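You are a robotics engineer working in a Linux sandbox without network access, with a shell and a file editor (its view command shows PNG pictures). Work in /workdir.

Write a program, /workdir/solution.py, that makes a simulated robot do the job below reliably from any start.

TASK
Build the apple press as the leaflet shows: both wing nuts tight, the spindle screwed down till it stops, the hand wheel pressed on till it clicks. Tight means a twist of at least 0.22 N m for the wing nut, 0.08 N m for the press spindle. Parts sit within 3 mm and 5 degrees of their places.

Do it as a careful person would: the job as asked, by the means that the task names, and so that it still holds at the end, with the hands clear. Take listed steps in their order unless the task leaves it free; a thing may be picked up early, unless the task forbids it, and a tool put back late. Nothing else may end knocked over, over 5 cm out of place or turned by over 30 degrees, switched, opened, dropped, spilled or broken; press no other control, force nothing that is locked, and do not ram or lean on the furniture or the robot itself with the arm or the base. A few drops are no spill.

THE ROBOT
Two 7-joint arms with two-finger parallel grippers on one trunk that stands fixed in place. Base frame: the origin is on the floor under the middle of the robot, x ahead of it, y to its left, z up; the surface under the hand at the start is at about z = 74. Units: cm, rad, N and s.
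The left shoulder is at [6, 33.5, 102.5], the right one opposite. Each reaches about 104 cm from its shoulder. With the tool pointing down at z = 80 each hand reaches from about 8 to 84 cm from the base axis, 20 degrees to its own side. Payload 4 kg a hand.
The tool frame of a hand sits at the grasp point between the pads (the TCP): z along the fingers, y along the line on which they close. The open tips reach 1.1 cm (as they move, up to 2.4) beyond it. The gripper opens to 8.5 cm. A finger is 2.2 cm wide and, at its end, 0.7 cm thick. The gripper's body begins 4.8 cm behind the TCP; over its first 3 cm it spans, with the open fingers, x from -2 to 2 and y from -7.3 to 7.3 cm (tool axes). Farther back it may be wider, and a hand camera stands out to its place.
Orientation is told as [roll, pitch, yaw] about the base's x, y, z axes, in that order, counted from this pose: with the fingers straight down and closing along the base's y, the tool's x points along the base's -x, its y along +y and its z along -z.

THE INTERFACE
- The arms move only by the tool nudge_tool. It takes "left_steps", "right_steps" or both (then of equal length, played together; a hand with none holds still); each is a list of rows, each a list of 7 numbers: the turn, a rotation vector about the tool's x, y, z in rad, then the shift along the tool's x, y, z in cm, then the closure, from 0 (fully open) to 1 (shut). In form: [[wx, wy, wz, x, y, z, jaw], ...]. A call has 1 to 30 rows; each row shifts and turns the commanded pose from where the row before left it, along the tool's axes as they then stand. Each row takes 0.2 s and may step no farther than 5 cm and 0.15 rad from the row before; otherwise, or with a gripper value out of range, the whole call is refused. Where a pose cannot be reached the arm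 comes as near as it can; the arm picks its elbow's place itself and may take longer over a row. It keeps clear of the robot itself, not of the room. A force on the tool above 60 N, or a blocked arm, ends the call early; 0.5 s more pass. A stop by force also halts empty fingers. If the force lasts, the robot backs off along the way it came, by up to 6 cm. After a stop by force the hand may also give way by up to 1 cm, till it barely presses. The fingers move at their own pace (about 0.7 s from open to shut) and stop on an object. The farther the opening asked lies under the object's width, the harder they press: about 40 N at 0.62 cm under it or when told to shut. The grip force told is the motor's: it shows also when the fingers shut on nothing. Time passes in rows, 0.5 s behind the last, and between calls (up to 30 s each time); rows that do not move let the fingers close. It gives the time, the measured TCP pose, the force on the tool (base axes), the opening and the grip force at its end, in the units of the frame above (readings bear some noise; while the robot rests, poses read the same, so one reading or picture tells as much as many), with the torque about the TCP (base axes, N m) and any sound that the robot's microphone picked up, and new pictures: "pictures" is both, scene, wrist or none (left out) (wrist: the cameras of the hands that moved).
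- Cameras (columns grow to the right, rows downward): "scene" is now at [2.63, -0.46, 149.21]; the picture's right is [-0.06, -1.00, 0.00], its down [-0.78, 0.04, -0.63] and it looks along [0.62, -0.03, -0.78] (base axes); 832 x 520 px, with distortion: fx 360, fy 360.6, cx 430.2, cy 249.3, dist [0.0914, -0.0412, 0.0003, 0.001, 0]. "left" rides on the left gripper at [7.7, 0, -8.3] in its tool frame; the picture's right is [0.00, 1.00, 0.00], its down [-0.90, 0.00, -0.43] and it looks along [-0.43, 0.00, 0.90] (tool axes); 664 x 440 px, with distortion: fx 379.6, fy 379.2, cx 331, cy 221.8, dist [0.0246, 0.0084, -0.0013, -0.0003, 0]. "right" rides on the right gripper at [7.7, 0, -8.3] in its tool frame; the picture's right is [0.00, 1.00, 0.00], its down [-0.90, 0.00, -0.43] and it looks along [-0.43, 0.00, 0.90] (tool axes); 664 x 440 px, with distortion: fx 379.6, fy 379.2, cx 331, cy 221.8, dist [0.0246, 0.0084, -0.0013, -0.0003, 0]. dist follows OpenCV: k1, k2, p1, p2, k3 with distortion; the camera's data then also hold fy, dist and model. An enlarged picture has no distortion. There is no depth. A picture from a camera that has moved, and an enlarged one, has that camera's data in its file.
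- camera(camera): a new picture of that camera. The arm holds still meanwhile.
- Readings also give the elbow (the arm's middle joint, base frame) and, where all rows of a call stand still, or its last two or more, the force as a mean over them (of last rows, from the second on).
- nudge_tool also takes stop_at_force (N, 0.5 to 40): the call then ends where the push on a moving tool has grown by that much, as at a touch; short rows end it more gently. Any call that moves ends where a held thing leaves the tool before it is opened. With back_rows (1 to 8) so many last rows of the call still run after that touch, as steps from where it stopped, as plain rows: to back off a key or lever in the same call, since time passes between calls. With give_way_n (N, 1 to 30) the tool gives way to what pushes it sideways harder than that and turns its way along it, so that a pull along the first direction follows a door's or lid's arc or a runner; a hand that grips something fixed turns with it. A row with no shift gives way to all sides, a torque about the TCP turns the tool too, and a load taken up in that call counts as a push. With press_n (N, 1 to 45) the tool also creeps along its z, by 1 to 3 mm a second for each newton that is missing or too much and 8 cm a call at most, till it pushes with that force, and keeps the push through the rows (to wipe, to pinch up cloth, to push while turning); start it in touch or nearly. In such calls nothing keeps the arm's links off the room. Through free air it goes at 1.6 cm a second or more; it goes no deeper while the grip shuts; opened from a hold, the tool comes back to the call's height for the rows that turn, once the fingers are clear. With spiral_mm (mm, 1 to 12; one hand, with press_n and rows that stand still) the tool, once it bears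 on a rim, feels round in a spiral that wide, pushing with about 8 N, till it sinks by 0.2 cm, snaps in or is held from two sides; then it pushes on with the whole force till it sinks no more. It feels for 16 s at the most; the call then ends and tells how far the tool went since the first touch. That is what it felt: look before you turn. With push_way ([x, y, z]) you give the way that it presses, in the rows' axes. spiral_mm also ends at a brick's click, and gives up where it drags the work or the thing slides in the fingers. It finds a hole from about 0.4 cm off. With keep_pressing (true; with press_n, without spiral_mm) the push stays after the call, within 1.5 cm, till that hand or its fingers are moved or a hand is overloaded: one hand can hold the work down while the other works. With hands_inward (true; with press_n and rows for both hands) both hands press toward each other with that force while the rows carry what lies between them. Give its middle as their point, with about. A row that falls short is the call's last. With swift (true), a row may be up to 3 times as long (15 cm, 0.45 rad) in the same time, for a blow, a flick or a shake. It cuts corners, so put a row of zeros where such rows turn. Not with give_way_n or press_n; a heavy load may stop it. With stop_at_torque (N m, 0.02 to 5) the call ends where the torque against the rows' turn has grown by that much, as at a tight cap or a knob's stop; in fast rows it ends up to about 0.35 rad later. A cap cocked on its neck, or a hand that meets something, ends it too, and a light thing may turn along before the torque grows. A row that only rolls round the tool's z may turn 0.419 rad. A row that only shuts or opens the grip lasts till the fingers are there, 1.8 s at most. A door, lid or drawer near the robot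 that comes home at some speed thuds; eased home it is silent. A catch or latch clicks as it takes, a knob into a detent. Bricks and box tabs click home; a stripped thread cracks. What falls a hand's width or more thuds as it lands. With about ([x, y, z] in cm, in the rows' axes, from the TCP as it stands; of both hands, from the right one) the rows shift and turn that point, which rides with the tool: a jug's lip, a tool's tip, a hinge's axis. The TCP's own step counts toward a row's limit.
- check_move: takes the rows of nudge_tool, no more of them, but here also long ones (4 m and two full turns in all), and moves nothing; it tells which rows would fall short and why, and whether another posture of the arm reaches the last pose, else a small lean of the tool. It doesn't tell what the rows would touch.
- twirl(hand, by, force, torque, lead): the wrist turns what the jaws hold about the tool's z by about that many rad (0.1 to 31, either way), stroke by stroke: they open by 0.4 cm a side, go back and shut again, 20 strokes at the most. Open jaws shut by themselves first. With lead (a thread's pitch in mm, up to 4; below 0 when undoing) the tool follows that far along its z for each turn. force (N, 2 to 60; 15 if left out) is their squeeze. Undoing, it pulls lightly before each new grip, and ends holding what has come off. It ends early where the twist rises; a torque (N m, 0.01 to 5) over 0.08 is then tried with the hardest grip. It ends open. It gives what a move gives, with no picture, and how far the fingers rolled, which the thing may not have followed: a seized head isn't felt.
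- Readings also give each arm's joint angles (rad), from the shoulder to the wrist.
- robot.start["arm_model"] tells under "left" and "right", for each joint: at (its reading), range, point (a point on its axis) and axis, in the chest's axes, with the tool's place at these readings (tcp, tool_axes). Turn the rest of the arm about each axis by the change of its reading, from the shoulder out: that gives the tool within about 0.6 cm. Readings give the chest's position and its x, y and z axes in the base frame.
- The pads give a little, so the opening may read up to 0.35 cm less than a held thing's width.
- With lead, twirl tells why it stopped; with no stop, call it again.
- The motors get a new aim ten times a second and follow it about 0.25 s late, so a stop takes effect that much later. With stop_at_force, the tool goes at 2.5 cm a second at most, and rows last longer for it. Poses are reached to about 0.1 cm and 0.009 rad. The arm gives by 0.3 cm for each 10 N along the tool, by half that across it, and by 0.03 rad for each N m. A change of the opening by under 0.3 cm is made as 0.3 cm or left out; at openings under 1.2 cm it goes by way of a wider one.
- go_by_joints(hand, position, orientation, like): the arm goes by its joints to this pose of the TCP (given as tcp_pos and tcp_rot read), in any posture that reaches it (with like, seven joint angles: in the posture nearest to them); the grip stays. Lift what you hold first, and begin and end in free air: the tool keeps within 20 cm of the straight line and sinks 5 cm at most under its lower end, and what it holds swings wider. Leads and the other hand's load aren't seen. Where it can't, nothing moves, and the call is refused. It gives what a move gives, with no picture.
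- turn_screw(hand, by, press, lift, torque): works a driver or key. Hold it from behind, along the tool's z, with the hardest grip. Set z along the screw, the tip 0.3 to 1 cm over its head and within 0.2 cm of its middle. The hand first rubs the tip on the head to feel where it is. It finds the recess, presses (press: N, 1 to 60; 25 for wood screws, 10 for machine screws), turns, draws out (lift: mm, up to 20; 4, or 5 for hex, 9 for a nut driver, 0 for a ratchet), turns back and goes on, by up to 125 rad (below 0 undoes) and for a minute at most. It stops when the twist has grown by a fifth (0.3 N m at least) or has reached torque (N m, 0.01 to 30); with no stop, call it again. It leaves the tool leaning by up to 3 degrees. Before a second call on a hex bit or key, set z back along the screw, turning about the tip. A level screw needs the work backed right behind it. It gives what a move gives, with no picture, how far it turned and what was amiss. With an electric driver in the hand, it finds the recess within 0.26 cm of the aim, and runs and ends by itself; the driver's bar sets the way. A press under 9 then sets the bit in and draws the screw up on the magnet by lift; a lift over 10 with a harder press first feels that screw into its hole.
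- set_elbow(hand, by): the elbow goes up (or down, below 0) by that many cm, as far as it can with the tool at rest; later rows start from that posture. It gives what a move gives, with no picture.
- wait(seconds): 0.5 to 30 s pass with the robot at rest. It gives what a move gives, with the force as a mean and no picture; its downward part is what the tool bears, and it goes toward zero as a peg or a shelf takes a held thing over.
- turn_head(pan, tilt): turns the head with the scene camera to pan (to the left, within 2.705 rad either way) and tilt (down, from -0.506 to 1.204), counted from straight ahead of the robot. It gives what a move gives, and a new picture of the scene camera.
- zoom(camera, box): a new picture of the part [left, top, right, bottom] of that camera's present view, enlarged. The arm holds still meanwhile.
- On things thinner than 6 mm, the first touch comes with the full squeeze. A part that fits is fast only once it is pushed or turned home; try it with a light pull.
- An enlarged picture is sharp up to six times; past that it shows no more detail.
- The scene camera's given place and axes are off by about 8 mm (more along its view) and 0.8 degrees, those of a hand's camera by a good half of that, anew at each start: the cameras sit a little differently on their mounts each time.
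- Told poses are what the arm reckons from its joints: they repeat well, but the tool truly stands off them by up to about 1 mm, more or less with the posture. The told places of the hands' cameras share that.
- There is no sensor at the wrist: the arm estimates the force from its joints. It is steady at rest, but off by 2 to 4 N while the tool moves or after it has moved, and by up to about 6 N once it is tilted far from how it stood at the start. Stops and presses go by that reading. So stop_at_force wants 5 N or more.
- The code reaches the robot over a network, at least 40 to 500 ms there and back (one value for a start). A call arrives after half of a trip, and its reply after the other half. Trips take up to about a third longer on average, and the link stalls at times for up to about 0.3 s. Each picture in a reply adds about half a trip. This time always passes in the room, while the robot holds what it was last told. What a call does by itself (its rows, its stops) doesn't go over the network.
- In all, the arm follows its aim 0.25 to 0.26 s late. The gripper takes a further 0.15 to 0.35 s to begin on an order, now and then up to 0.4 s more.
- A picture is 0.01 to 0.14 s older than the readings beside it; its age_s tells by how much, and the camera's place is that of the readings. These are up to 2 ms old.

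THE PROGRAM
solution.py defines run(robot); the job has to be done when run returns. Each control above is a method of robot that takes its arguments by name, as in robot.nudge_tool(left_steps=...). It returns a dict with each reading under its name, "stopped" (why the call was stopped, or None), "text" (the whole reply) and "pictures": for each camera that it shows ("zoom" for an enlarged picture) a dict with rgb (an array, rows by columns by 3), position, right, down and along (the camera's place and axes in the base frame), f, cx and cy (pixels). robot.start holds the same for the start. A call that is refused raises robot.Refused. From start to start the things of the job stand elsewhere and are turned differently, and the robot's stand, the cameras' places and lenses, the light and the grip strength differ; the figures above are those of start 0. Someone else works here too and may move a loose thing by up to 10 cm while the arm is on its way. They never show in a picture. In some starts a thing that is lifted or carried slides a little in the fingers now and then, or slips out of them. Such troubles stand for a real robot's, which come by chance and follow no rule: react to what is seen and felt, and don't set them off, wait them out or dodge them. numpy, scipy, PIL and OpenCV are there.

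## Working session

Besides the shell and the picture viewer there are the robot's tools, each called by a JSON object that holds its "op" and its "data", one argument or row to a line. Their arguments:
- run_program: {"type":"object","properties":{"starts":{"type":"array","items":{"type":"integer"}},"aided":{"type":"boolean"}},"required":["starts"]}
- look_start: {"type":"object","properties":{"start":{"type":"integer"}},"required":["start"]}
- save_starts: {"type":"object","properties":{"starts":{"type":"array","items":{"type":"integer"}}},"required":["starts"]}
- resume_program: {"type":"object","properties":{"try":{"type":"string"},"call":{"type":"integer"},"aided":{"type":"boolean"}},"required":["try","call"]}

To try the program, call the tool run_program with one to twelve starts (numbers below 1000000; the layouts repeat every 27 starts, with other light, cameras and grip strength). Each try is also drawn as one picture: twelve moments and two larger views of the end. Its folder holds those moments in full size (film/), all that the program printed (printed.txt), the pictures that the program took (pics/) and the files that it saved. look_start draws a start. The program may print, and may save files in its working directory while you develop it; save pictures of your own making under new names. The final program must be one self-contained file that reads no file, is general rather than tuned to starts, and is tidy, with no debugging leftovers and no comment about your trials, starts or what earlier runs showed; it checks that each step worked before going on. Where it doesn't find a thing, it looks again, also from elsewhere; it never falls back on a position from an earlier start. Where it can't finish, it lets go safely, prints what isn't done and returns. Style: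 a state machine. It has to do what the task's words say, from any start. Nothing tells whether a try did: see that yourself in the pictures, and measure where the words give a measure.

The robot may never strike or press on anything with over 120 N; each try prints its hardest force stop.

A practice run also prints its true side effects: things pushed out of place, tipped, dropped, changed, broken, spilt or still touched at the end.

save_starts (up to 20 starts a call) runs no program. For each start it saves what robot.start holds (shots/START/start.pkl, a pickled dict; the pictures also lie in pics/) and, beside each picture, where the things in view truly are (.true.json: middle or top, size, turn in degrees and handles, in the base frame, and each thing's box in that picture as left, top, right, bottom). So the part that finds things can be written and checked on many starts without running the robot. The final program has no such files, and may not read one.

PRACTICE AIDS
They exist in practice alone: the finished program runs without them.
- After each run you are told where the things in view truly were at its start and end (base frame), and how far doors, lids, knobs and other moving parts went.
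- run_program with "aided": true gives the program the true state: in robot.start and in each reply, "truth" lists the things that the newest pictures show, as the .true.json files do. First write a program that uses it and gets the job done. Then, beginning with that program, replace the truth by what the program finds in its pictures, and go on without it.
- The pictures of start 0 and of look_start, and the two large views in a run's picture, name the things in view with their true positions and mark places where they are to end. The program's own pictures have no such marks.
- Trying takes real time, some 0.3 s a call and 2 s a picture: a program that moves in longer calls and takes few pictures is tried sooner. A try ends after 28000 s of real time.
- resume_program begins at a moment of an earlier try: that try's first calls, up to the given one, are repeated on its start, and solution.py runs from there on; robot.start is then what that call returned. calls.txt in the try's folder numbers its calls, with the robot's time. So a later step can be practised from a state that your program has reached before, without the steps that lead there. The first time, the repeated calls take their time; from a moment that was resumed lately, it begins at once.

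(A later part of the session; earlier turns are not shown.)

```bash
cd /workdir && cat src/85_job.py
```

```text
# -------------------------------------------------------------------------------- the job

@dataclass(frozen=True, eq=False)
class Step:
    """A part starts rise above its place on the base, and is in once it is less than entry above it."""
    part: str
    mate: str
    offset: np.ndarray
    spins: int
    rise: float
    entry: float
    fasten: str = ''


IN_PAN = flat(0, 0, DECK, pi)
BEAM_TOP = SHOULDER + BEAM_THICKNESS


def first(results):
    return next(filter(None, results), None)


def slot(number):
    return IN_PAN @ turn(Z * number * pi / 5) @ shift((SLOT_RADIUS, 0, SLOT_FLOOR))


STEPS = (Step('cup', 'base', shift(SEAT), 24, 1.4, 0.2),
         Step('pan', 'base', IN_PAN, 1, 2.4, 0.45),
         *[Step('stave', 'pan', slot(number), 2, 2.6, 1.15) for number in (5, 3, 7, 4, 6, 2, 8, 1, 9, 0)],
         Step('hoop', 'pan', lifted(IN_PAN, 8.0), 24, 2.3, 0.9),
         Step('plate', 'hoop', lifted(IN_PAN, GRATE), 24, 8.7, 0.9),
         Step('beam', 'base', shift(Z * SHOULDER), 2, 4.3, 0.9),
         *[Step('nut', 'beam', shift((*at, LEAD_IN)), 24, 1.4, 0.35, 'reach_nut') for at in POSTS],
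         Step('spindle', 'beam', shift(Z * ENTERED), 24, 3.6, 0.9, 'reach_spindle'),
         Step('wheel', 'spindle', shift(Z * (SCREWED + COLLAR + WHEEL_TRAVEL)), 24, 1.7, 0.5, 'press_wheel'))
HOPS = [radius * heading(bearing) for radius, count in ((0, 1), (0.13, 5), (0.27, 9)) for bearing in fan(count)]
TOUCH = 8.0
FORK_GAP, FORK_HEIGHT, FORK_PLAY, HOVER = 1.95, 0.9, 0.5, 2.0
TIGHT, ASIDE = 0.55, 0.25
PATIENCE = 7


class Job:
    """The state machine: each state is a method that returns the next state."""

    def __init__(self, robot):
        self.robot, self.bench = robot, Bench(robot)
        self.surveys = self.looks = self.reviews = self.strokes = self.stalls = 0
        self.hand = self.thing = self.plan = self.way_back = self.trouble = self.stroke = None
        self.state, self.step, self.setbacks, self.aside = self.prepare, STEPS[0], Counter(), {}

    def run(self):
        while self.state:
            try:
                self.state = self.state()
            except (Trouble, self.robot.Refused) as trouble:
                self.trouble, self.state = trouble, self.recover

    # getting to know the table

    def prepare(self):
        """Parks the hands, and finds how their cameras sit."""
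        for hand in self.bench.hands:
            if hand.pose[2, 3] < TABLE + 36:
                hand.slide(lifted(hand.aim, TABLE + 36 - hand.pose[2, 3]), 3.0)
        for hand in self.bench.hands:
            if not hand.swing(hand.parking(46.0)):
                self.bench.park(hand)
            for _ in range(3):
                if hand.calibrate():
                    break
                hand.slide(shift((4, -hand.sign * 6, 0)) @ hand.aim)
        return self.survey

    def survey(self):
        """Looks over the whole table for the things that are not known or lost."""
        bench = self.bench
        chart = Chart(bench.survey(3.0 * (self.surveys % 3)), (36, -72), (104, 72), 0.25)
        self.surveys += 1
        for thing in bench.things:
            if thing.lost:
                bench.refind(chart, thing, self.seats(thing))
        for kind in KINDS.values():
            while len(bench.named(kind.name)) < kind.count and kind.name != 'stave':
                pose = bench.find(chart, kind)
                if pose is None:
                    break
                bench.things.append(Thing(kind, pose))
                if kind.name == 'rack':
                    rack = bench.things[-1]
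                    bench.things += [Thing(KINDS['stave'], pose @ pocket, rack) for pocket in POCKETS]
        if self.surveys < 3 and any(len(bench.named(kind.name)) < kind.count for kind in KINDS.values()):
            return self.survey
        if bench.hull is None and bench.things:
            bench.hull = cv2.convexHull(np.vstack([thing.skin()[:, :2] for thing in bench.things]).astype(np.float32))
        return self.choose

    def search(self):
        """Looks round the place of the thing in doubt, and over the whole table if it is not there."""
        bench, thing = self.bench, self.thing
        x, y = thing.skin().mean(0)[:2]
        near = max(x - 10, 52)
        spots = [(near, y - 12), (near, y + 12), (near + 20, y + 10), (near + 20, y - 10)]
        views = bench.overlook(bench.hands[int(y < 0)], spots, np.array([x - 2, y, TABLE]))
        chart = Chart(views, (x - 22, y - 22), (x + 22, y + 22), 0.2)
        for anchor in bench.named('base') + bench.named('rack') if views else ():
            bench.track(views, anchor)
        for suspect in filter(None, (thing.carrier, thing)):
            suspect.lost = True
            if views:
                bench.refind(chart, suspect, self.seats(suspect))
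        if thing.lost:
            return self.survey
        self.looks += 1
        return self.search if thing.fallen and hypot(*thing.skin().mean(0)[:2] - (x, y)) > 9 and self.looks < 3 else self.choose

    def seats(self, thing):
        """The places in the press and in the rack into which a part may have dropped."""
        seats = [Berth(base.pose @ step.offset, base, max(step.rise, LIFT)) for base in self.bench.named('base')
                 for step in self.todo() if step.part == thing.name]
        return seats + [Berth(rack.pose @ pocket, rack) for rack in self.bench.named('rack') for pocket in POCKETS
                        if thing.name == 'stave']

    # choosing what to do

    def todo(self):
        done = [thing.step for thing in self.bench.things if thing.done]
        return [step for step in STEPS if step not in done]

    def choose(self):
        self.plan = self.hand = None
        todo = self.todo()
        if not self.reviews and (not todo or todo[0].part == 'beam'):
            return self.review
        if not todo:
            return self.finish
        self.step = step = todo[0]
        self.thing = first(thing for thing in self.bench.things if thing.step is step and not thing.lost)
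        if self.thing:
            self.strokes = self.stalls = 0
            return getattr(self, step.fasten)
        if not self.loose('base') or not self.loose(step.part):
            raise Trouble(f'the base or the {step.part} was not found')
        self.plan = self.plan_errand() or self.plan_step()
        if not self.plan:
            self.thing = min(self.loose(step.part), key=lambda thing: bool(thing.carrier))
            if self.thing.carrier:
                raise Trouble(f'the {step.part} cannot be brought to its place', self.thing)
            return self.drag
        self.hand, self.thing = self.plan.hand, self.plan.thing
        self.thing.pose = self.thing.pose @ self.plan.twin
        return self.approach

    def loose(self, name):
        return [thing for thing in self.bench.named(name) if not thing.step and not thing.lost]

    def goal(self, step):
        base, mates = self.bench.named('base')[0], self.bench.named(step.mate)
        return Goal(base, step.offset @ spins(step.spins), step.rise, step.entry, mates[0] if mates else None, True)

    def stages(self, thing):
        """Yields places where a part can be put down, to be taken again in another way."""
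        bench = self.bench
        if thing.name == 'stave':
            base, pan, rack = (bench.named(name)[0] for name in ('base', 'pan', 'rack'))
            later = [step.offset for step in self.todo()[1:] if step.part == 'stave']
            for anchor, offsets, mate in ((base, later, pan), (rack, POCKETS, rack)):
                free = [offset @ spins(2) for offset in offsets if bench.vacant(anchor.pose @ offset, thing.kind, None)]
                yield Goal(anchor, np.reshape(free, (-1, 4, 4)), 2.6, 1.15, mate)
        as_it_lies = Rest(shift(-thing.skin().mean(0) * (1, 1, 0)) @ thing.grounded(), ())
        for rest in thing.kind.rests + [as_it_lies] * thing.fallen:
            yield Goal(bench, bench.free_places(thing, rest), 1.5, 0.8)

    def plan_step(self):
        """A plan for the present step. Parts that are already at the press go first, then stray ones."""
        goal, loose = self.goal(self.step), self.loose(self.step.part)
        groups = ([thing for thing in loose if thing.carrier is goal.anchor],
                  [thing for thing in loose if not thing.carrier],
                  [thing for thing in loose if thing.carrier not in (goal.anchor, None)])
        return first(self.plan_for(group, goal) for group in groups if group)

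    def plan_for(self, things, goal):
        """The cheapest plan to bring one of the things to the goal, or at least to a better place."""
        bench, plan = self.bench, None
        for thing in things:
            plan = plan_direct(bench.hands, thing, goal, bench.obstacles(thing), plan.cost if plan else np.inf) or plan
        if plan and plan.cost < DETOUR + 2:
            return plan
        things = sorted(things, key=lambda thing: self.ease(thing, bench.obstacles(thing)))
        for thing in things[:3]:
            obstacles, limit = bench.obstacles(thing), plan.cost if plan else np.inf
            plan = first(plan_detour(bench.hands, thing, stage, goal, obstacles, obstacles, limit)
                         for stage in self.stages(thing)) or plan
        return plan or first(plan_direct(bench.hands, things[0], stage, bench.obstacles(things[0]))
                             for stage in self.stages(things[0]) if len(stage.offsets))

    def ease(self, thing, obstacles):
        return takes(options(self.bench.hands, thing.kind, True), thing, obstacles).cheapest()[0]

    def plan_errand(self):
        """A plan to fetch a part early, where the growing press would be in the way of it later."""
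        bench = self.bench
        base, ghosts = bench.named('base')[0], []
        for step in self.todo():
            for thing in self.loose(step.part) if step.fasten and step is not self.step else ():
                if not thing.reachable:
                    later = Obstacles(bench.solids(thing) + ghosts)
                    thing.reachable = self.ease(thing, later) < DETOUR
                    plan = None if thing.reachable else plan_detour(
                        bench.hands, thing, next(self.stages(thing)), self.goal(step), bench.obstacles(thing), later)
                    if plan:
                        return plan
            ghosts += KINDS[step.part].shape.placed(base.pose @ step.offset)
        return None

    # moving a part

    def approach(self):
        """Looks at the part from near by."""
        bench, hand, thing, grip = self.bench, self.hand, self.thing, self.plan.grip
        hand.opening = grip.width + grip.spare
        bench.send(hand, bench.vantage(hand, thing.pose @ grip.tool))
        if thing.carrier:
            freedoms = spreads((0.15, 0.15, 0.03), (0.008, 0.008, 0.02))
        else:
            tilt, yaw = 0.015 * thing.fallen, 0.06 * (len(twins_at(thing.kind, thing.pose)) < 3)
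            freedoms = spreads((0.3, 0.3, 0.03 + 2 * tilt), (tilt, tilt, yaw))
        planned = thing.pose
        thing.pose = bench.confirm([hand.view(grown(thing.skin(), 1.0))], thing, freedoms, margin=0.1)
        cramped = hand.room(thing.pose @ grip.tool, hand.opening, bench.obstacles(thing)) < 0
        return self.choose if cramped and distance(planned, thing.pose) > 0.2 else self.grasp

    def grasp(self):
        bench, hand, thing, grip = self.bench, self.hand, self.thing, self.plan.grip
        tool = thing.pose @ grip.tool
        bench.go(hand, backed(tool, BACK_OFF))
        if not hand.follow(line(hand.aim, tool, 0.3), stop_at_force=TOUCH):
            raise Trouble(f'the hand met something on its way to the {thing.name}', thing)
        last_look = bench.match([hand.view(grown(thing.skin(), 1.0))], thing, spreads((0.07, 0.07, 0.05), (0, 0, 0.01)))
        if last_look.count > 30 and last_look.support < 0.2:
            raise Trouble(f'the {thing.name} is not between the fingers', thing)
        hand.open_to(grip.width - 1.0)
        if abs(hand.gap - grip.width + 0.05) > 0.3:
            raise Trouble(f'the fingers missed the {thing.name}', thing)
        anchor, rise, obstacles = thing.carrier or bench, thing.rise, bench.obstacles(thing)
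        while thing.fallen and rise < 10 and obstacles.room(thing.skin() + Z * rise, 0.0) < 0.3:
            rise += 1.0
        self.way_back = Goal(anchor, [inverse(anchor.pose) @ thing.pose], rise, 1.0)
        hand.load, hand.in_hand, hand.held_gap, thing.carrier = thing, inverse(grip.tool), hand.gap, None
        if not hand.slide(lifted(hand.aim, rise), 0.4):
            raise Trouble(f'the {thing.name} did not come up')
        return self.carry

    def seat(self):
        """Where the hand has to be for its load to be at the goal."""
        return self.plan.goal.anchor.pose @ self.plan.offset @ inverse(self.hand.in_hand)

    def carry(self):
        self.bench.go(self.hand, lifted(self.seat(), self.plan.goal.rise))
        if not self.hand.holds():
            raise Trouble(f'the {self.thing.name} has left the fingers')
        return self.align

    def align(self):
        """Sees how the part sits in the fingers and where its mate is, and lines the two up."""
        bench, hand, thing, goal = self.bench, self.hand, self.thing, self.plan.goal
        views = [hand.view(grown(thing.skin(), 1.5))]
        closing = hand.pose[:3, 1]
        axes = frame(np.c_[unit(np.cross(closing, Z)), closing, Z])
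        sway = (0.025, 0.025, 0.06) if hypot(*self.plan.grip.tool[:2, 3]) > 4 else (0.008, 0.025, 0.008)
        match = bench.match(views, thing, pivoted(spreads((0.1, 0.06, 0.2), sway, axes), thing.pose, apply(hand.pose, Z * 1.8)))
        if match.support > 0.45 and thing.name != 'stave':
            hand.in_hand, thing.pose = inverse(hand.pose) @ match.pose, match.pose
        if goal.mate and not bench.track(views, goal.mate) and goal.mate is goal.anchor:
            raise Trouble(f'the {goal.mate.name} is not seen where it should be', goal.mate)
        hand.slide(lifted(self.seat(), goal.rise), 0.3)
        return self.insert

    def insert(self):
        """Lowers the part till it touches. If that is too early, tries again a little to the side."""
        hand, seat, drop = self.hand, self.seat(), self.plan.grip.drop
        for hop in HOPS:
            if hop.any():
                hand.follow([lifted(hand.aim, 0.3), shift(hop) @ lifted(seat, hand.pose[2, 3] - seat[2, 3] + 0.3)])
            hand.follow(line(hand.aim, shift(hop) @ lifted(seat, drop or -1.1), 0.15), stop_at_force=TOUCH)
            height = hand.pose[2, 3] - seat[2, 3]
            if not hand.holds():
                raise Trouble(f'the {self.thing.name} has left the fingers')
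            if height < -0.8:
                raise Trouble(f'the {self.thing.name} did not touch down')
            if height < self.plan.goal.entry:
                return self.release
        raise Trouble(f'the {self.thing.name} does not go in')

    def release(self):
        hand, thing, (*_, grip, goal, offset) = self.hand, self.thing, self.plan
        hand.open_to(grip.width + grip.spare)
        hand.load, thing.pose, thing.fallen = None, goal.anchor.pose @ offset, thing.fallen and goal is self.way_back
        thing.carrier, thing.rise = None if goal.anchor is self.bench else goal.anchor, max(goal.rise, LIFT)
        hand.slide(backed(hand.aim, BACK_OFF), 0.6)
        return self.inspect

    def inspect(self):
        """Looks whether the part is where it should be. If it is not, it will be taken again."""
        bench, hand, thing, goal = self.bench, self.hand, self.thing, self.plan.goal
        views = [hand.view(grown(thing.skin(), 1.5))]
        bench.go(hand, bench.vantage(hand, backed(hand.aim, -BACK_OFF)))
        views.append(hand.view(grown(thing.skin(), 1.5)))
        if not thing.carrier:
            thing.pose = bench.confirm(views, thing, spreads((0.3, 0.3, 0.03), (0, 0, 0.1)))
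            return self.choose
        seen = bench.confirm(views, thing, spreads((0.12, 0.12, 0.2), (0.025, 0.025, 0.02)))
        if not goal.final or not self.fits(thing, seen):
            thing.pose = seen
            if goal.final:
                raise Trouble(f'the {thing.name} does not sit right')
            return self.choose
        thing.step = self.step
        if not self.step.fasten:
            return self.advance
        thing.pose = shift(seen[:3, 3] - thing.pose[:3, 3]) @ thing.pose
        return self.choose

    def fits(self, thing, seen):
        """Tells whether a part is near enough to the pose that it should have."""
        off, tilt = apply(seen - thing.pose, thing.shape.middle), np.linalg.norm(seen[:3, 2] - thing.pose[:3, 2])
        if self.step.fasten:
            return hypot(*off[:2]) < 0.4 and tilt < 0.2
        return hypot(*off[:2]) < 0.3 and abs(off[2]) < 0.5 and tilt < 0.07

    def advance(self):
        self.thing.done, self.reviews = True, 0
        for hand in self.bench.hands:
            hand.clicked = False
        return self.choose

    def drag(self):
        """Draws a part that no grip fits into the open, under the finger tips."""
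        bench, thing = self.bench, self.thing
        hand, pose, way = plan_drag(bench.hands, thing, bench.obstacles(thing))
        self.hand, hand.opening = hand, 0.0
        bench.send(hand, lifted(pose, LIFT))
        if not hand.follow(line(hand.aim, lifted(pose, -0.6), 0.15), stop_at_force=TOUCH):
            start = hand.pose
            hand.slide(shift(way) @ hand.aim, 0.25, press_n=TOUCH, push_way=(-hand.aim[2, :3]).tolist())
            thing.pose = shift((hand.pose - start)[:3, 3] * (1, 1, 0)) @ thing.pose
        hand.slide(lifted(hand.aim, LIFT), 0.5)
        raise Trouble(f'the {thing.name} has no place to be taken by', thing)

    # looking the press over

    def review(self):
        """Looks whether the parts that sit loosely in the press are still in their places."""
        bench, base = self.bench, self.bench.named('base')[0]
        self.reviews += 1
        x, y = base.pose[:2, 3]
        self.hand = bench.hands[int(y < 0)]
        views = bench.overlook(self.hand, [(x - 12, y - 13), (x - 12, y + 13)], apply(base.pose, (-3, 0, 10)))
        if not views:
            raise Trouble('the press cannot be looked over')
        change = bench.confirm(views, base, spreads((0.25, 0.25, 0.1), (0, 0, 0.015))) @ inverse(base.pose)
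        bench.relocate(base, lifted(change, -change[2, 3]))
        self.aside = {}
        for thing in bench.named('cup') + bench.named('hoop') + bench.named('plate'):
            match = bench.match(views, thing, spreads((0.2, 0.2, 0), (0, 0, 0)), lifted(thing.pose, change[2, 3]))
            off = (match.pose - thing.pose)[:3, 3] * (1, 1, 0)
            if match.support < 0.25 and thing.name != 'plate':
                raise Trouble(f'the {thing.name} is no longer in its place', thing)
            if match.support > 0.5 and hypot(*off[:2]) > ASIDE:
                self.aside[thing] = off
        return self.centre if self.aside and self.reviews < 4 else self.choose

    def centre(self):
        """Shifts a part that was knocked aside back into its place."""
        bench, hand = self.bench, self.hand
        thing, off = first(self.aside.items())
        take = fetches(options([hand], thing.kind, False), shift(off) @ thing.pose @ thing.twins(), bench.obstacles(thing))
        cost, row, column = take.cheapest()
        if cost == np.inf:
            return self.choose
        grip, tool = take.rows[row][1], take.ways[row, column, 0]
        hand.opening = grip.width + grip.spare
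        bench.send(hand, backed(tool, BACK_OFF))
        if hand.follow(line(hand.aim, tool, 0.3), stop_at_force=TOUCH):
            hand.open_to(grip.width - 1.0)
            hand.slide(shift(-off) @ tool, 0.1, stop_at_force=15)
            hand.open_to(grip.width + grip.spare)
        hand.slide(backed(hand.aim, BACK_OFF), 0.6)
        return self.review

    # fastening

    def height(self):
        """How far the part in work is above the foot of the base."""
        return self.thing.pose[2, 3] - self.bench.named('base')[0].pose[2, 3]

    def count_stroke(self, most):
        self.strokes += 1
        if self.strokes > most:
            raise Trouble(f'the {self.thing.name} does not come to a stop')

    def comes_tight(self, step, idle):
        """Turns on in small steps, and tells whether the twist at rest grows well above the idle one and stays."""
        high = 0
        for _ in range(12):
            high = high + 1 if self.hand.twist() - idle > TIGHT - 0.1 * high else 0
            if high == 2:
                return True
            self.hand.follow([step @ self.hand.aim])
        return False

    def reach_nut(self):
        self.hand, pose = plan_pointing(self.bench.hands, apply(self.thing.pose, Z * FORK_HEIGHT), FORK_GAP, HOVER)
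        self.hand.opening = FORK_GAP
        self.bench.send(self.hand, pose)
        return self.turn_nut

    def turn_nut(self):
        """One stroke, with the fingers as a fork to either side of the wings."""
        bench, hand, nut = self.bench, self.hand, self.thing
        self.count_stroke(22)
        views = []
        for turns in (fan(4, pi), (0.0,)):
            views.append(hand.view(grown(nut.skin(), 1.0)))
            spread = 0.1 if self.strokes > 1 else 0.15
            nut.pose = bench.confirm(views, nut, spreads((spread, spread, 0.06), (0, 0, 0.15)), turns)
            start = wrap(hand.wound() + yaw_of(hand.aim) - yaw_of(nut.pose) + 0.9, pi) - 0.9
            hand.roll(start - hand.wound(), 0.35)
        fork = shift(apply(nut.pose, Z * FORK_HEIGHT) - apply(hand.aim, Z * tip(FORK_GAP))) @ hand.aim
        if not hand.follow([lifted(fork, HOVER), *line(lifted(fork, HOVER), fork, 0.4)], stop_at_force=TOUCH):
            raise Trouble('the fingers did not get round the nut')
        idle, tight = hand.twist(), False
        if not hand.roll(1.85 - start, 0.15 if self.height() > BEAM_TOP + 0.2 else 0.08, stop_at_torque=0.45):
            tight = self.comes_tight(turn(hand.aim[:3, 2] * 0.05, hand.aim[:3, 3]), idle)
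        turned = max(hand.wound() - start - FORK_PLAY, 0.0)
        nut.pose = lifted(nut.pose, -NUT_PITCH * turned / (2 * pi)) @ turn(-Z * turned)
        hand.roll(-0.2, 0.1)
        hand.slide(lifted(hand.aim, HOVER), 0.7)
        if tight and self.height() > BEAM_TOP + 0.3:
            raise Trouble('the nut has jammed above the beam')
        return self.advance if tight else self.turn_nut

    def reach_spindle(self):
        bench, spindle = self.bench, self.thing
        self.hand, tool = plan_strokes(bench.hands, spindle, bench.obstacles(spindle))
        self.hand.opening, self.stroke = KNURL_WIDTH + 1.0, inverse(spindle.pose) @ tool
        bench.send(self.hand, backed(tool, BACK_OFF))
        spindle.pose = bench.confirm([self.hand.view(grown(spindle.skin(), 1.0))], spindle, spreads((0.1, 0.1, 0.15), (0, 0, 0)))
        if not self.hand.follow(line(self.hand.aim, spindle.pose @ self.stroke, 0.3), stop_at_force=TOUCH):
            raise Trouble('the fingers did not get round the spindle')
        return self.turn_spindle

    def turn_spindle(self):
        """One stroke, with the knurl between the fingers."""
        bench, hand, spindle = self.bench, self.hand, self.thing
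        self.count_stroke(50)

        def tool(turned, sunk=0.0):
            return lifted(spindle.pose, -sunk) @ turn(Z * (STROKE / 2 - turned)) @ self.stroke

        views = [hand.view(grown(spindle.skin(), 1.0))]
        hand.follow([tool(turned) for turned in np.linspace(angle(hand.aim, tool(0)), 0, 14)])
        views.append(hand.view(grown(spindle.skin(), 1.0)))
        match = bench.match(views, spindle, spreads((0.04, 0.04, 0.06), (0, 0, 0)))
        if match.support > spindle.kind.support:
            spindle.pose = match.pose
        hand.follow([tool(0)])
        hand.open_to(KNURL_WIDTH - 1.0)
        if abs(hand.gap - KNURL_WIDTH) > 0.5:
            hand.open_to(KNURL_WIDTH + 1.0)
            raise Trouble('the fingers missed the spindle', spindle)
        begin = hand.pose
        way = [tool(turned, (SPINDLE_PITCH + 0.2) * turned / (2 * pi)) for turned in np.linspace(0, STROKE, 17)[1:]]
        tight = (not hand.follow(way, stop_at_torque=0.35)
                 and self.comes_tight(turn(-Z * 0.03, spindle.pose[:3, 3]), min(hand.twist(), 0.2)))
        turned = angle(begin, hand.pose)
        self.stalls = self.stalls + 1 if turned < STROKE / 2 else 0
        spindle.pose = lifted(spindle.pose, -SPINDLE_PITCH * turned / (2 * pi))
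        hand.open_to(KNURL_WIDTH + 1.0)
        if not tight and self.stalls < 4:
            return self.turn_spindle
        hand.slide(backed(hand.aim, BACK_OFF), 0.6)
        if self.height() > SCREWED + 0.4:
            raise Trouble('the spindle has jammed above the plate')
        return self.advance

    def press_wheel(self):
        """Pushes on the hub with the closed finger tips, harder and harder, till it clicks."""
        bench, wheel = self.bench, self.thing
        hand, pose = plan_pointing(bench.hands, apply(wheel.pose, Z * HUB), 0.0, HOVER)
        self.hand, hand.opening = hand, 0.0
        out = pose[:3, 2] * (1, 1, 0)
        pose = shift(unit(out) * min(0.7, 10 * hypot(*out[:2]))) @ pose @ turn(Z * pi / 2)
        bench.send(hand, pose)
        hand.follow(line(pose, lifted(pose, -HOVER - 1.5), 0.15), stop_at_force=TOUCH)
        if abs(pose[2, 3] - HOVER - hand.pose[2, 3]) > 0.8:
            raise Trouble('the fingers did not meet the wheel', wheel)
        for force in (15, 25, 35, 45, 45):
            hand.follow([hand.aim] * 8, press_n=force, push_way=(-hand.aim[2, :3]).tolist())
            if hand.clicked:
                break
        hand.slide(lifted(pose, 2), 0.5)
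        if not any(either.clicked for either in bench.hands):
            raise Trouble('the wheel has not clicked')
        return self.advance

    # when something goes wrong, and at the end

    def recover(self):
        """Puts back what is held, gets the hand clear, and looks for what is in doubt."""
        hand, doubt = self.hand, getattr(self.trouble, 'doubt', None)
        self.setbacks[self.step] += 1
        if self.plan:
            self.thing.shunned.append((hand, self.plan.grip.tool))
        if hand and hand.holds() and self.plan.goal is not self.way_back:
            hand.slide(lifted(hand.aim, max(lifted(self.seat(), self.plan.goal.rise)[2, 3] - hand.aim[2, 3], 0)), 0.5)
            self.plan = self.plan._replace(goal=self.way_back, offset=self.way_back.offsets[0])
            if doubt:
                doubt.lost = True
            return self.carry
        if hand and hand.load:
            if hand.holds():
                hand.follow(line(hand.aim, lifted(hand.aim, TABLE - hand.load.skin()[:, 2].min() - 0.5), 0.3), stop_at_force=TOUCH)
            doubt, hand.load = hand.load, None
            doubt.pose, self.reviews = doubt.grounded(), 0
        if hand and self.setbacks[self.step] <= PATIENCE + 1:
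            self.withdraw(hand)
        if self.setbacks[self.step] > PATIENCE:
            return self.finish
        if doubt and not doubt.seen:
            doubt.decoys.append(doubt.pose)
        self.plan, self.thing, self.looks = None, doubt, 0
        return self.search if doubt else self.choose if hand else self.survey

    def withdraw(self, hand):
        if self.plan:
            hand.open_to(self.plan.grip.width + self.plan.grip.spare)
        if hand.room(hand.aim, hand.opening, self.bench.obstacles()) < 1.0:
            hand.slide(backed(hand.aim, BACK_OFF), 0.6)

    def finish(self):
        for hand in self.bench.hands:
            with contextlib.suppress(Trouble, self.robot.Refused):
                self.bench.park(hand)
        undone = ', '.join(dict.fromkeys(step.part for step in self.todo()))
        if undone:
            print(f'Not done: {undone}. Last trouble: {self.trouble}.')
        for thing, off in self.aside.items():
            print(f'Not done: the {thing.name} is {hypot(*off[:2]):.2f} cm off its place.')
        if not undone and not self.aside:
            print('The apple press is built.')
        return None


def run(robot):
    Job(robot).run()
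```

```bash
cd /workdir && cat src/60_parts.py src/70_plans.py
```

```text
# ------------------------------------------------------------------------------- the parts

Grip = namedtuple('Grip', 'tool width spare cost rough drop')
Rest = namedtuple('Rest', 'pose yaws')
Kind = namedtuple('Kind', 'name count shape twins grips rests score support')
LEANS = (0, 8, 15, 22, 28, 34, 40, 46, 52)
LIFT = 2.5


def pinches(contact, closing, depth, width, spare, leans=LEANS, up=Z, cost=0.0, rough=False, drop=0.0):
    """Grips that close along an axis, leaning about it, with the pads' low corner depth under the contact.

    They open by spare more than the width. Rough grips serve only to move a part to a better place.
    Grips with a drop let go that far above the seat, where the fingers would not fit lower down.
    """
    grips, side = [], np.cross(closing, up)
    for lean in map(radians, leans):
        back, across = up * cos(lean) + side * sin(lean), side * cos(lean) - up * sin(lean)
        inset = min(PAD, depth / (abs(sin(lean)) + cos(lean)))
        overlap = (depth - inset * abs(sin(lean))) / cos(lean)
        origin = contact + back * (tip(width) - overlap) - np.sign(lean) * across * (PAD - inset)
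        for way in (np.array(closing, float), -np.array(closing, float)):
            tool = frame(np.c_[np.cross(back, way), way, -back], origin)
            grips.append(Grip(tool, width, spare, cost, rough, drop))
    return grips


def either_way(leans):
    return sorted({*leans, *(-lean for lean in leans)})


def spins(count):
    return np.array([turn(Z * 2 * pi * k / count) for k in range(count)])


def flips(height):
    return np.r_[spins(2), turn(X * pi, Z * height / 2) @ spins(2)]


def fan(count, period=2 * pi):
    return np.arange(count) * period / count


def resting(yaws=(0.0,), height=0.0, tilt=(0.0, 0.0, 0.0)):
    return Rest(shift(Z * (TABLE + height)) @ turn(tilt), yaws)


def up_at(tilt):
    """The way up, in the axes of a part that is tilted about its x."""
    return np.array([0.0, sin(tilt), cos(tilt)])


NUT_TIPPED, PLATE_TIPPED, CUP_TIPPED, SPINDLE_LYING = 2.0, 1.96, 1.485, 1.44


def pan_grips():
    return [grip for way in map(heading, np.radians(range(30, 331, 15)))
            for grip in pinches(7.79 * way + 2.1 * Z, way, 0.68, 0.43, 0.8, either_way(LEANS))]


def stave_grips():
    leans = (0, 4, 8, 12, 15, 18, 22, 28, 34, 40, 46, 52, 58)
    lying = [-lean for lean in range(22, 71, 6)]
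    return (pinches((0, 0, 8.0), X, 1.1, 0.9, 1.0, leans)
            + pinches((0, 0.35, 8.35), X, 0.65, 0.9, 0.7, leans, cost=0.4)
            + pinches((0, 0, 8.0), Y, 1.0, 2.6, 1.0, cost=0.4)
            + pinches((0, 0, 8.55), Y, 0.45, 2.6, 0.8, cost=1.5, drop=0.8)
            + pinches((0, 0, 8.1), Y, 0.3, 2.6, 1.0, lying, X, cost=1.0)
            + pinches((0, 0, 8.6), Y, 0.3, 2.6, 0.8, lying, X, cost=3.0, drop=0.8)
            + pinches((0, -0.5, 8.0), X, 0.8, 0.9, 1.0, lying, -Y, cost=1.0)
            + [grip for z in (2.0, 4.5, 7.0) for closing, up, depth, width in ((Y, X, 0.3, 2.6), (X, -Y, 0.3, 0.9))
               for grip in pinches((0, 0, z), closing, depth, width, 1.0, either_way(LEANS), up, 1.0, True)])


def plate_grips():
    leans = LEANS + (58, 64)
    return (pinches((0, 0, 7.5), X, 1.1, 2.78, 1.4, leans)
            + pinches((0, 0, 5.5), X, 1.0, 2.78, 1.4, either_way(leans), up_at(PLATE_TIPPED), 1, True))


def beam_grips():
    ways = (((0, 4, 1.1), X, 0.85, 3.4, Z), ((0.8, 0, 1), Z, 0.7, 2.0, X), ((0.8, 4, 1), Z, 0.7, 2.0, X))
    return sum((pinches(contact, closing, depth, width, 1.0, either_way(LEANS), up, 1 + contact[1], True)
                for contact, closing, depth, width, up in ways), pinches((0, 0, 1.1), X, 0.85, 3.4, 1.4))


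def nut_grips():
    leans = range(-72, 73, 4)
    slants = [unit((side * 0.77, 0, -0.63)) for side in (-1, 1)]
    aslant = [pinches((-0.68 * way[0], 0, 1.05), way, 0.58, 3.3, 0.9, leans, Y, 1, True) for way in slants]
    lengthwise = [pinches((x, 0, 1.11), Z, 0.58, 2.22, 0.9, leans, Y, 2, True) for x in (-0.9, 0.9)]
    tipped = pinches((0, 0, 1.6), X, 0.38, 4.0, 1.0, leans, up_at(NUT_TIPPED), 3)
    return sum(aslant + lengthwise, pinches((0, 0, 1.65), X, 0.58, 4.0, 1.0, leans, Y) + tipped)


KNURL_MIDDLE, KNURL_WIDTH = Z * (NECK + COLLAR) / 2, 2 * KNURL


def spindle_grips():
    """The knurl is round, so the fingers may also come at it from the side."""
    leans, up = either_way(LEANS + (58, 64)), up_at(SPINDLE_LYING)
    grips = pinches((0, 0, 4.2), X, 0.85, 1.18, 1.0, leans, up, 1, True)
    for cant, depth in ((0, 1.05), (0.21, 0.68), (-0.21, 0.68), (0.42, 0.35), (-0.42, 0.35)):
        closing, canted = apply(turn(Z * cant), (X, up))
        grips += pinches(KNURL_MIDDLE, closing, depth, KNURL_WIDTH, 1.0, leans, canted, 4 * abs(cant), abs(cant) > 0.3)
    return grips


def cup_grips():
    return pinches((0, 0, 2.9), X, 1.2, 4.8, 1.4) + pinches((0, 0, 1.2), X, 1.0, 4.6, 1.4, up=-Z, rough=True)


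UPRIGHT = [resting()]

# A part begins in the first of its rests, and can be put down in any of them.
KINDS = {kind.name: kind for kind in (
    Kind('base', 1, BASE, spins(1), [], [resting(np.arange(-0.32, 0.33, 0.04))], 1.3, 0.3),
    Kind('leaflet', 1, LEAFLET, spins(1), [], [resting(np.arange(-0.51, 0.52, 0.03))], 1.1, 0.3),
    Kind('rack', 1, RACK, spins(2), [], [resting(fan(52, pi))], 0.6, 0.3),
    Kind('pan', 1, PAN, spins(1), pan_grips(), [resting(fan(60))], 1.5, 0.35),
    Kind('hoop', 1, HOOP, spins(24), pinches((5.385, 0, 1.3), X, 1.05, 1.73, 1.4, either_way(LEANS)),
         UPRIGHT, 1.0, 0.35),
    Kind('plate', 1, PLATE, spins(24), plate_grips(), [*UPRIGHT, resting(height=4.51, tilt=X * PLATE_TIPPED)], 0.9, 0.35),
    Kind('stand', 1, STAND, spins(1), [], UPRIGHT, 1.0, 0.3),
    Kind('beam', 1, BEAM, flips(BEAM_THICKNESS), beam_grips(),
         [resting(fan(62, pi)), resting(height=1.2, tilt=-Y * pi / 4), resting(height=1.7, tilt=-Y * pi / 2)], 0.6, 0.35),
    Kind('wheel', 1, WHEEL, spins(24), pinches((0, 0, 0.8), X, 0.62, 5.7, 1.2), UPRIGHT, 0.85, 0.35),
    Kind('spindle', 1, SPINDLE, spins(24), spindle_grips(), [resting(fan(62), 0.56, X * SPINDLE_LYING)], 1.0, 0.3),
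    Kind('cup', 1, CUP, spins(24), cup_grips(), [*UPRIGHT, resting(height=2.1, tilt=X * CUP_TIPPED)], 0.5, 0.35),
    Kind('nut', 2, NUT, spins(2), nut_grips(),
         [resting(fan(32), BOSS, X * pi / 2), resting(height=1.14, tilt=X * NUT_TIPPED)], 0.5, 0.3),
    Kind('stave', 10, STAVE, flips(STAVE_LENGTH), stave_grips(), [resting(fan(32, pi), 0.45, -Y * pi / 2)], 0.6, 0.3))}


def twins_at(kind, pose):
    """The turns that leave a part as it looks, with the same side up."""
    return kind.twins[np.linalg.norm((pose @ kind.twins - pose)[:, 2, :3], axis=1) < 0.2]


def levelled(kind, pose):
    """A part's pose, brought into the nearest of its rests on the table."""
    twin, rest = max(itertools.product(pose @ kind.twins, kind.rests),
                     key=lambda pair: pair[0][2, :3] @ pair[1].pose[2, :3])
    level = turn(Z * yaw_of(twin @ inverse(rest.pose))) @ rest.pose
    return shift(apply(twin - level, kind.shape.middle) * (1, 1, 0)) @ level


class Thing:
    """A thing on the table: where it is, what it stands in, which step put it in, and whether that is done."""

    def __init__(self, kind, pose, carrier=None):
        self.kind, self.shape, self.name = kind, kind.shape, kind.name
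        self.pose, self.carrier, self.rise, self.step = pose, carrier, LIFT, None
        self.done = self.seen = self.lost = self.fallen = self.reachable = False
        self.shunned, self.decoys = [], []

    def solids(self):
        return self.shape.placed(self.pose)

    def skin(self):
        return apply(self.pose, self.shape.skin)

    def grounded(self):
        """The pose brought straight down onto the table."""
        return lifted(self.pose, TABLE - self.skin()[:, 2].min())

    def settle(self, pose, carrier, rise):
        """Notes that the part has got somewhere by itself. Where it is nearly at rest on the table, it is so."""
        self.pose, self.carrier, self.rise, self.step = pose, carrier, rise, None
        self.done = self.seen = self.fallen = self.reachable = False
        if not carrier:
            level = levelled(self.kind, pose)
            if min(np.abs(apply(pose @ twin - level, self.shape.skin)).max() for twin in self.kind.twins) < 0.55:
                self.pose = level
            elif self.skin()[:, 2].min() < TABLE + 0.4:
                self.pose = self.grounded()
            self.fallen = not np.allclose(self.pose[2], self.kind.rests[0].pose[2])
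        return self.pose

    def twins(self):
        return self.kind.twins if self.fallen else twins_at(self.kind, self.pose)


# ------------------------------------------------------------------------------- planning

Goal = namedtuple('Goal', 'anchor offsets rise entry mate final', defaults=[None, False])
Plan = namedtuple('Plan', 'cost thing twin hand grip goal offset')
LEAST_ROOM, GOOD_ROOM = 0.08, 0.5
STAND_OFF, BACK_OFF = 9.0, 3.0
DETOUR, SHUN = 3.0, 1.5
STROKE, DRAG = 1.6, 5.0
HANDY = np.array([60.0, 0.0, TABLE])


def backed(tools, length):
    return tools @ shift(-Z * length)


class Holds:
    """What it costs to hold a part: a row for each hand and grip, a column for each pose.

    The way gives the poses that a hand passes, from those in which it holds the part.
    The costs begin as those of the arm's posture. Tight places are added where a plan needs to know.
    """

    def __init__(self, rows, poses, obstacles, way):
        self.rows, self.obstacles = rows, obstacles
        self.ways = np.stack(way(poses @ np.array([grip.tool for _, grip in rows])[:, None]), 2)
        lean, slant = (np.arccos(np.clip(-(self.ways[:, :, 0] @ eye)[..., 2, 2], -1, 1)) for eye in (np.eye(4), CAMERA))
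        self.costs = np.where(lean < 1.25, 0.4 * lean ** 2 + 1.5 * np.maximum(slant - 0.5, 0) ** 2, np.inf)
        for (hand, grip), costs, ways in zip(rows, self.costs, self.ways):
            upright = costs < np.inf
            if upright.any():
                costs[upright] += hand.strain(ways[upright]).reshape(upright.sum(), -1).max(1) + grip.cost / 2
        self.checked = np.zeros(self.costs.shape, bool)

    def holds(self, row, column):
        """Tells whether a cost is final. If it was not, it is so afterwards."""
        if self.checked[row, column]:
            return True
        (hand, grip), room = self.rows[row], GOOD_ROOM
        for tool, gap in itertools.product(self.ways[row, column], (grip.width + grip.spare, grip.width)):
            room = hand.room(tool, gap, self.obstacles, room) if room >= LEAST_ROOM else room
        self.costs[row, column] += 2 * (1 - room / GOOD_ROOM) ** 2 if room >= LEAST_ROOM else np.inf
        self.checked[row, column] = True
        return False

    def best(self, row):
        """The least final cost of a row, and its column."""
        while self.costs[row].min() < np.inf and not self.holds(row, self.costs[row].argmin()):
            pass
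        return self.costs[row].min(), self.costs[row].argmin()

    def cheapest(self):
        """The least final cost of all, with its row and column."""
        while True:
            row, column = np.unravel_index(self.costs.argmin(), self.costs.shape)
            if self.costs[row, column] == np.inf or self.holds(row, column):
                return self.costs[row, column], row, column

    def usable(self):
        return [row for row in range(len(self.rows)) if self.best(row)[0] < np.inf]


def options(hands, kind, rough):
    return [(hand, grip) for hand in hands for grip in kind.grips if rough or not grip.rough]


def fetches(rows, poses, obstacles):
    return Holds(rows, poses, obstacles, lambda held: [held, backed(held, 1.2), backed(held, BACK_OFF), lifted(held, LIFT)])


def takes(rows, thing, obstacles):
    """The costs of taking a part where it is; grips that have failed on it cost more."""
    take = fetches(rows, thing.pose @ thing.twins(), obstacles)
    for costs, (hand, grip) in zip(take.costs, rows):
        costs += SHUN * sum(hand is other and angle(grip.tool, tool) < 0.15 for other, tool in thing.shunned)
    return take


def puts(rows, goal, obstacles):
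    rows = [(hand, grip._replace(tool=lifted(grip.tool, grip.drop))) for hand, grip in rows]
    return Holds(rows, goal.anchor.pose @ goal.offsets, obstacles,
                 lambda held: [held, lifted(held, goal.rise), lifted(held, goal.rise / 2), backed(held, BACK_OFF)])


def make_plan(cost, thing, take, row, goal, column):
    return Plan(cost, thing, thing.twins()[take.best(row)[1]], *take.rows[row], goal, goal.offsets[column])


def plan_direct(hands, thing, goal, obstacles, limit=np.inf):
    """The best way to take a part straight to its goal, if there is one that costs less than limit."""
    rows = options(hands, thing.kind, rough=not goal.final)
    take, put = takes(rows, thing, obstacles), puts(rows, goal, obstacles)
    while True:
        totals = take.costs.min(1) + put.costs.min(1)
        row = totals.argmin()
        if totals[row] >= limit:
            return None
        if take.holds(row, take.costs[row].argmin()) and put.holds(row, put.costs[row].argmin()):
            return make_plan(totals[row], thing, take, row, goal, put.costs[row].argmin())


def plan_detour(hands, thing, stage, goal, now, later, limit=np.inf):
    """The best way to put a part down at one of the stage's places, from where it can later go to its goal."""
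    rough, fine = (options(hands, thing.kind, rough) for rough in (True, False))
    take, put = takes(rough, thing, now), puts(fine, goal, later)
    firsts, seconds = take.usable(), put.usable()
    if not firsts or not seconds or not len(stage.offsets):
        return None
    places = stage.anchor.pose @ stage.offsets
    twins = twins_at(thing.kind, places[0])
    leave = puts([rough[row] for row in firsts], stage, now)
    fetch = fetches([fine[row] for row in seconds], (places[:, None] @ twins).reshape(-1, 4, 4), later)
    while True:
        there = leave.costs + take.costs.min(1)[firsts, None]
        onward = (fetch.costs + put.costs.min(1)[seconds, None]).reshape(len(seconds), len(places), len(twins))
        totals = DETOUR + there.min(0) + onward.min((0, 2))
        place = totals.argmin()
        if totals[place] >= limit:
            return None
        first, (second, twin) = there[:, place].argmin(), divmod(onward[:, place].argmin(), len(twins))
        if leave.holds(first, place) and fetch.holds(second, place * len(twins) + twin):
            return make_plan(totals[place], thing, take, firsts[first], stage, place)


def plan_drag(hands, thing, obstacles):
    """A hand, its pose with the shut finger tips on a part, and the shift that draws the part into the open."""
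    skin, solids = thing.skin(), Obstacles(obstacles.solids, floor=0.0)
    middle = skin.mean(0)

    def gain(way):
        rooms = [solids.room(skin + share * way, 0.0, DRAG) for share in (0, 0.1, 0.25, 0.5, 1)]
        return rooms[-1] + 10 * (min(rooms) - rooms[0]) - 0.3 * max(hypot(*(middle + way - HANDY)[:2]), 20)

    way = max((DRAG * heading(bearing) for bearing in fan(12)), key=gain)
    top = skin[np.argmax(skin[:, 2] - 0.2 * np.linalg.norm(skin - middle, axis=1))]
    rows = list(itertools.product(hands, pinches((0, 0, 0), X, 0.01, 0.0, 0.0)))
    holds = Holds(rows, shift(top) @ spins(12), obstacles, lambda held: [held, shift(way) @ held, lifted(held, LIFT)])
    cost, row, column = holds.cheapest()
    if cost == np.inf:
        raise Trouble(f'the {thing.name} cannot be got at', thing)
    return rows[row][0], holds.ways[row, column, 0], way


def plan_pointing(hands, point, gap, hover):
    """The hand that leans least with its finger tips at a point, and its pose hovering above that."""
    for lean, hand in itertools.product(np.radians(range(35)), hands):
        out = unit((point - hand.shoulder) * (1, 1, 0))
        pose = shift(point + Z * hover) @ turn(np.cross(out, Z) * lean) @ turn(Z * (atan2(out[1], out[0]) + pi)) @ DOWN
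        pose = backed(pose, tip(gap))
        if np.linalg.norm(hand.wrist(pose) - hand.shoulder) < hand.LONGEST - 0.8:
            return hand, pose
    raise Trouble('the press is out of reach')


def plan_strokes(hands, spindle, obstacles):
    """The hand that best turns the spindle by its knurl, and the tool's pose at the middle of a stroke."""
    def way(held):
        return [turn(Z * STROKE * share, spindle.pose[:3, 3]) @ held for share in (0, -0.5, 0.5, -0.25, 0.25)]

    rows = [(hand, grip) for hand in hands for grip in pinches(KNURL_MIDDLE, X, 0.9, KNURL_WIDTH, 1.0)]
    holds = Holds(rows, spindle.pose @ spins(24), obstacles, lambda held: [*way(held), backed(held, BACK_OFF)])
    cost, row, column = holds.cheapest()
    if cost == np.inf:
        raise Trouble('the spindle is out of reach')
    return rows[row][0], holds.ways[row, column, 0]
```

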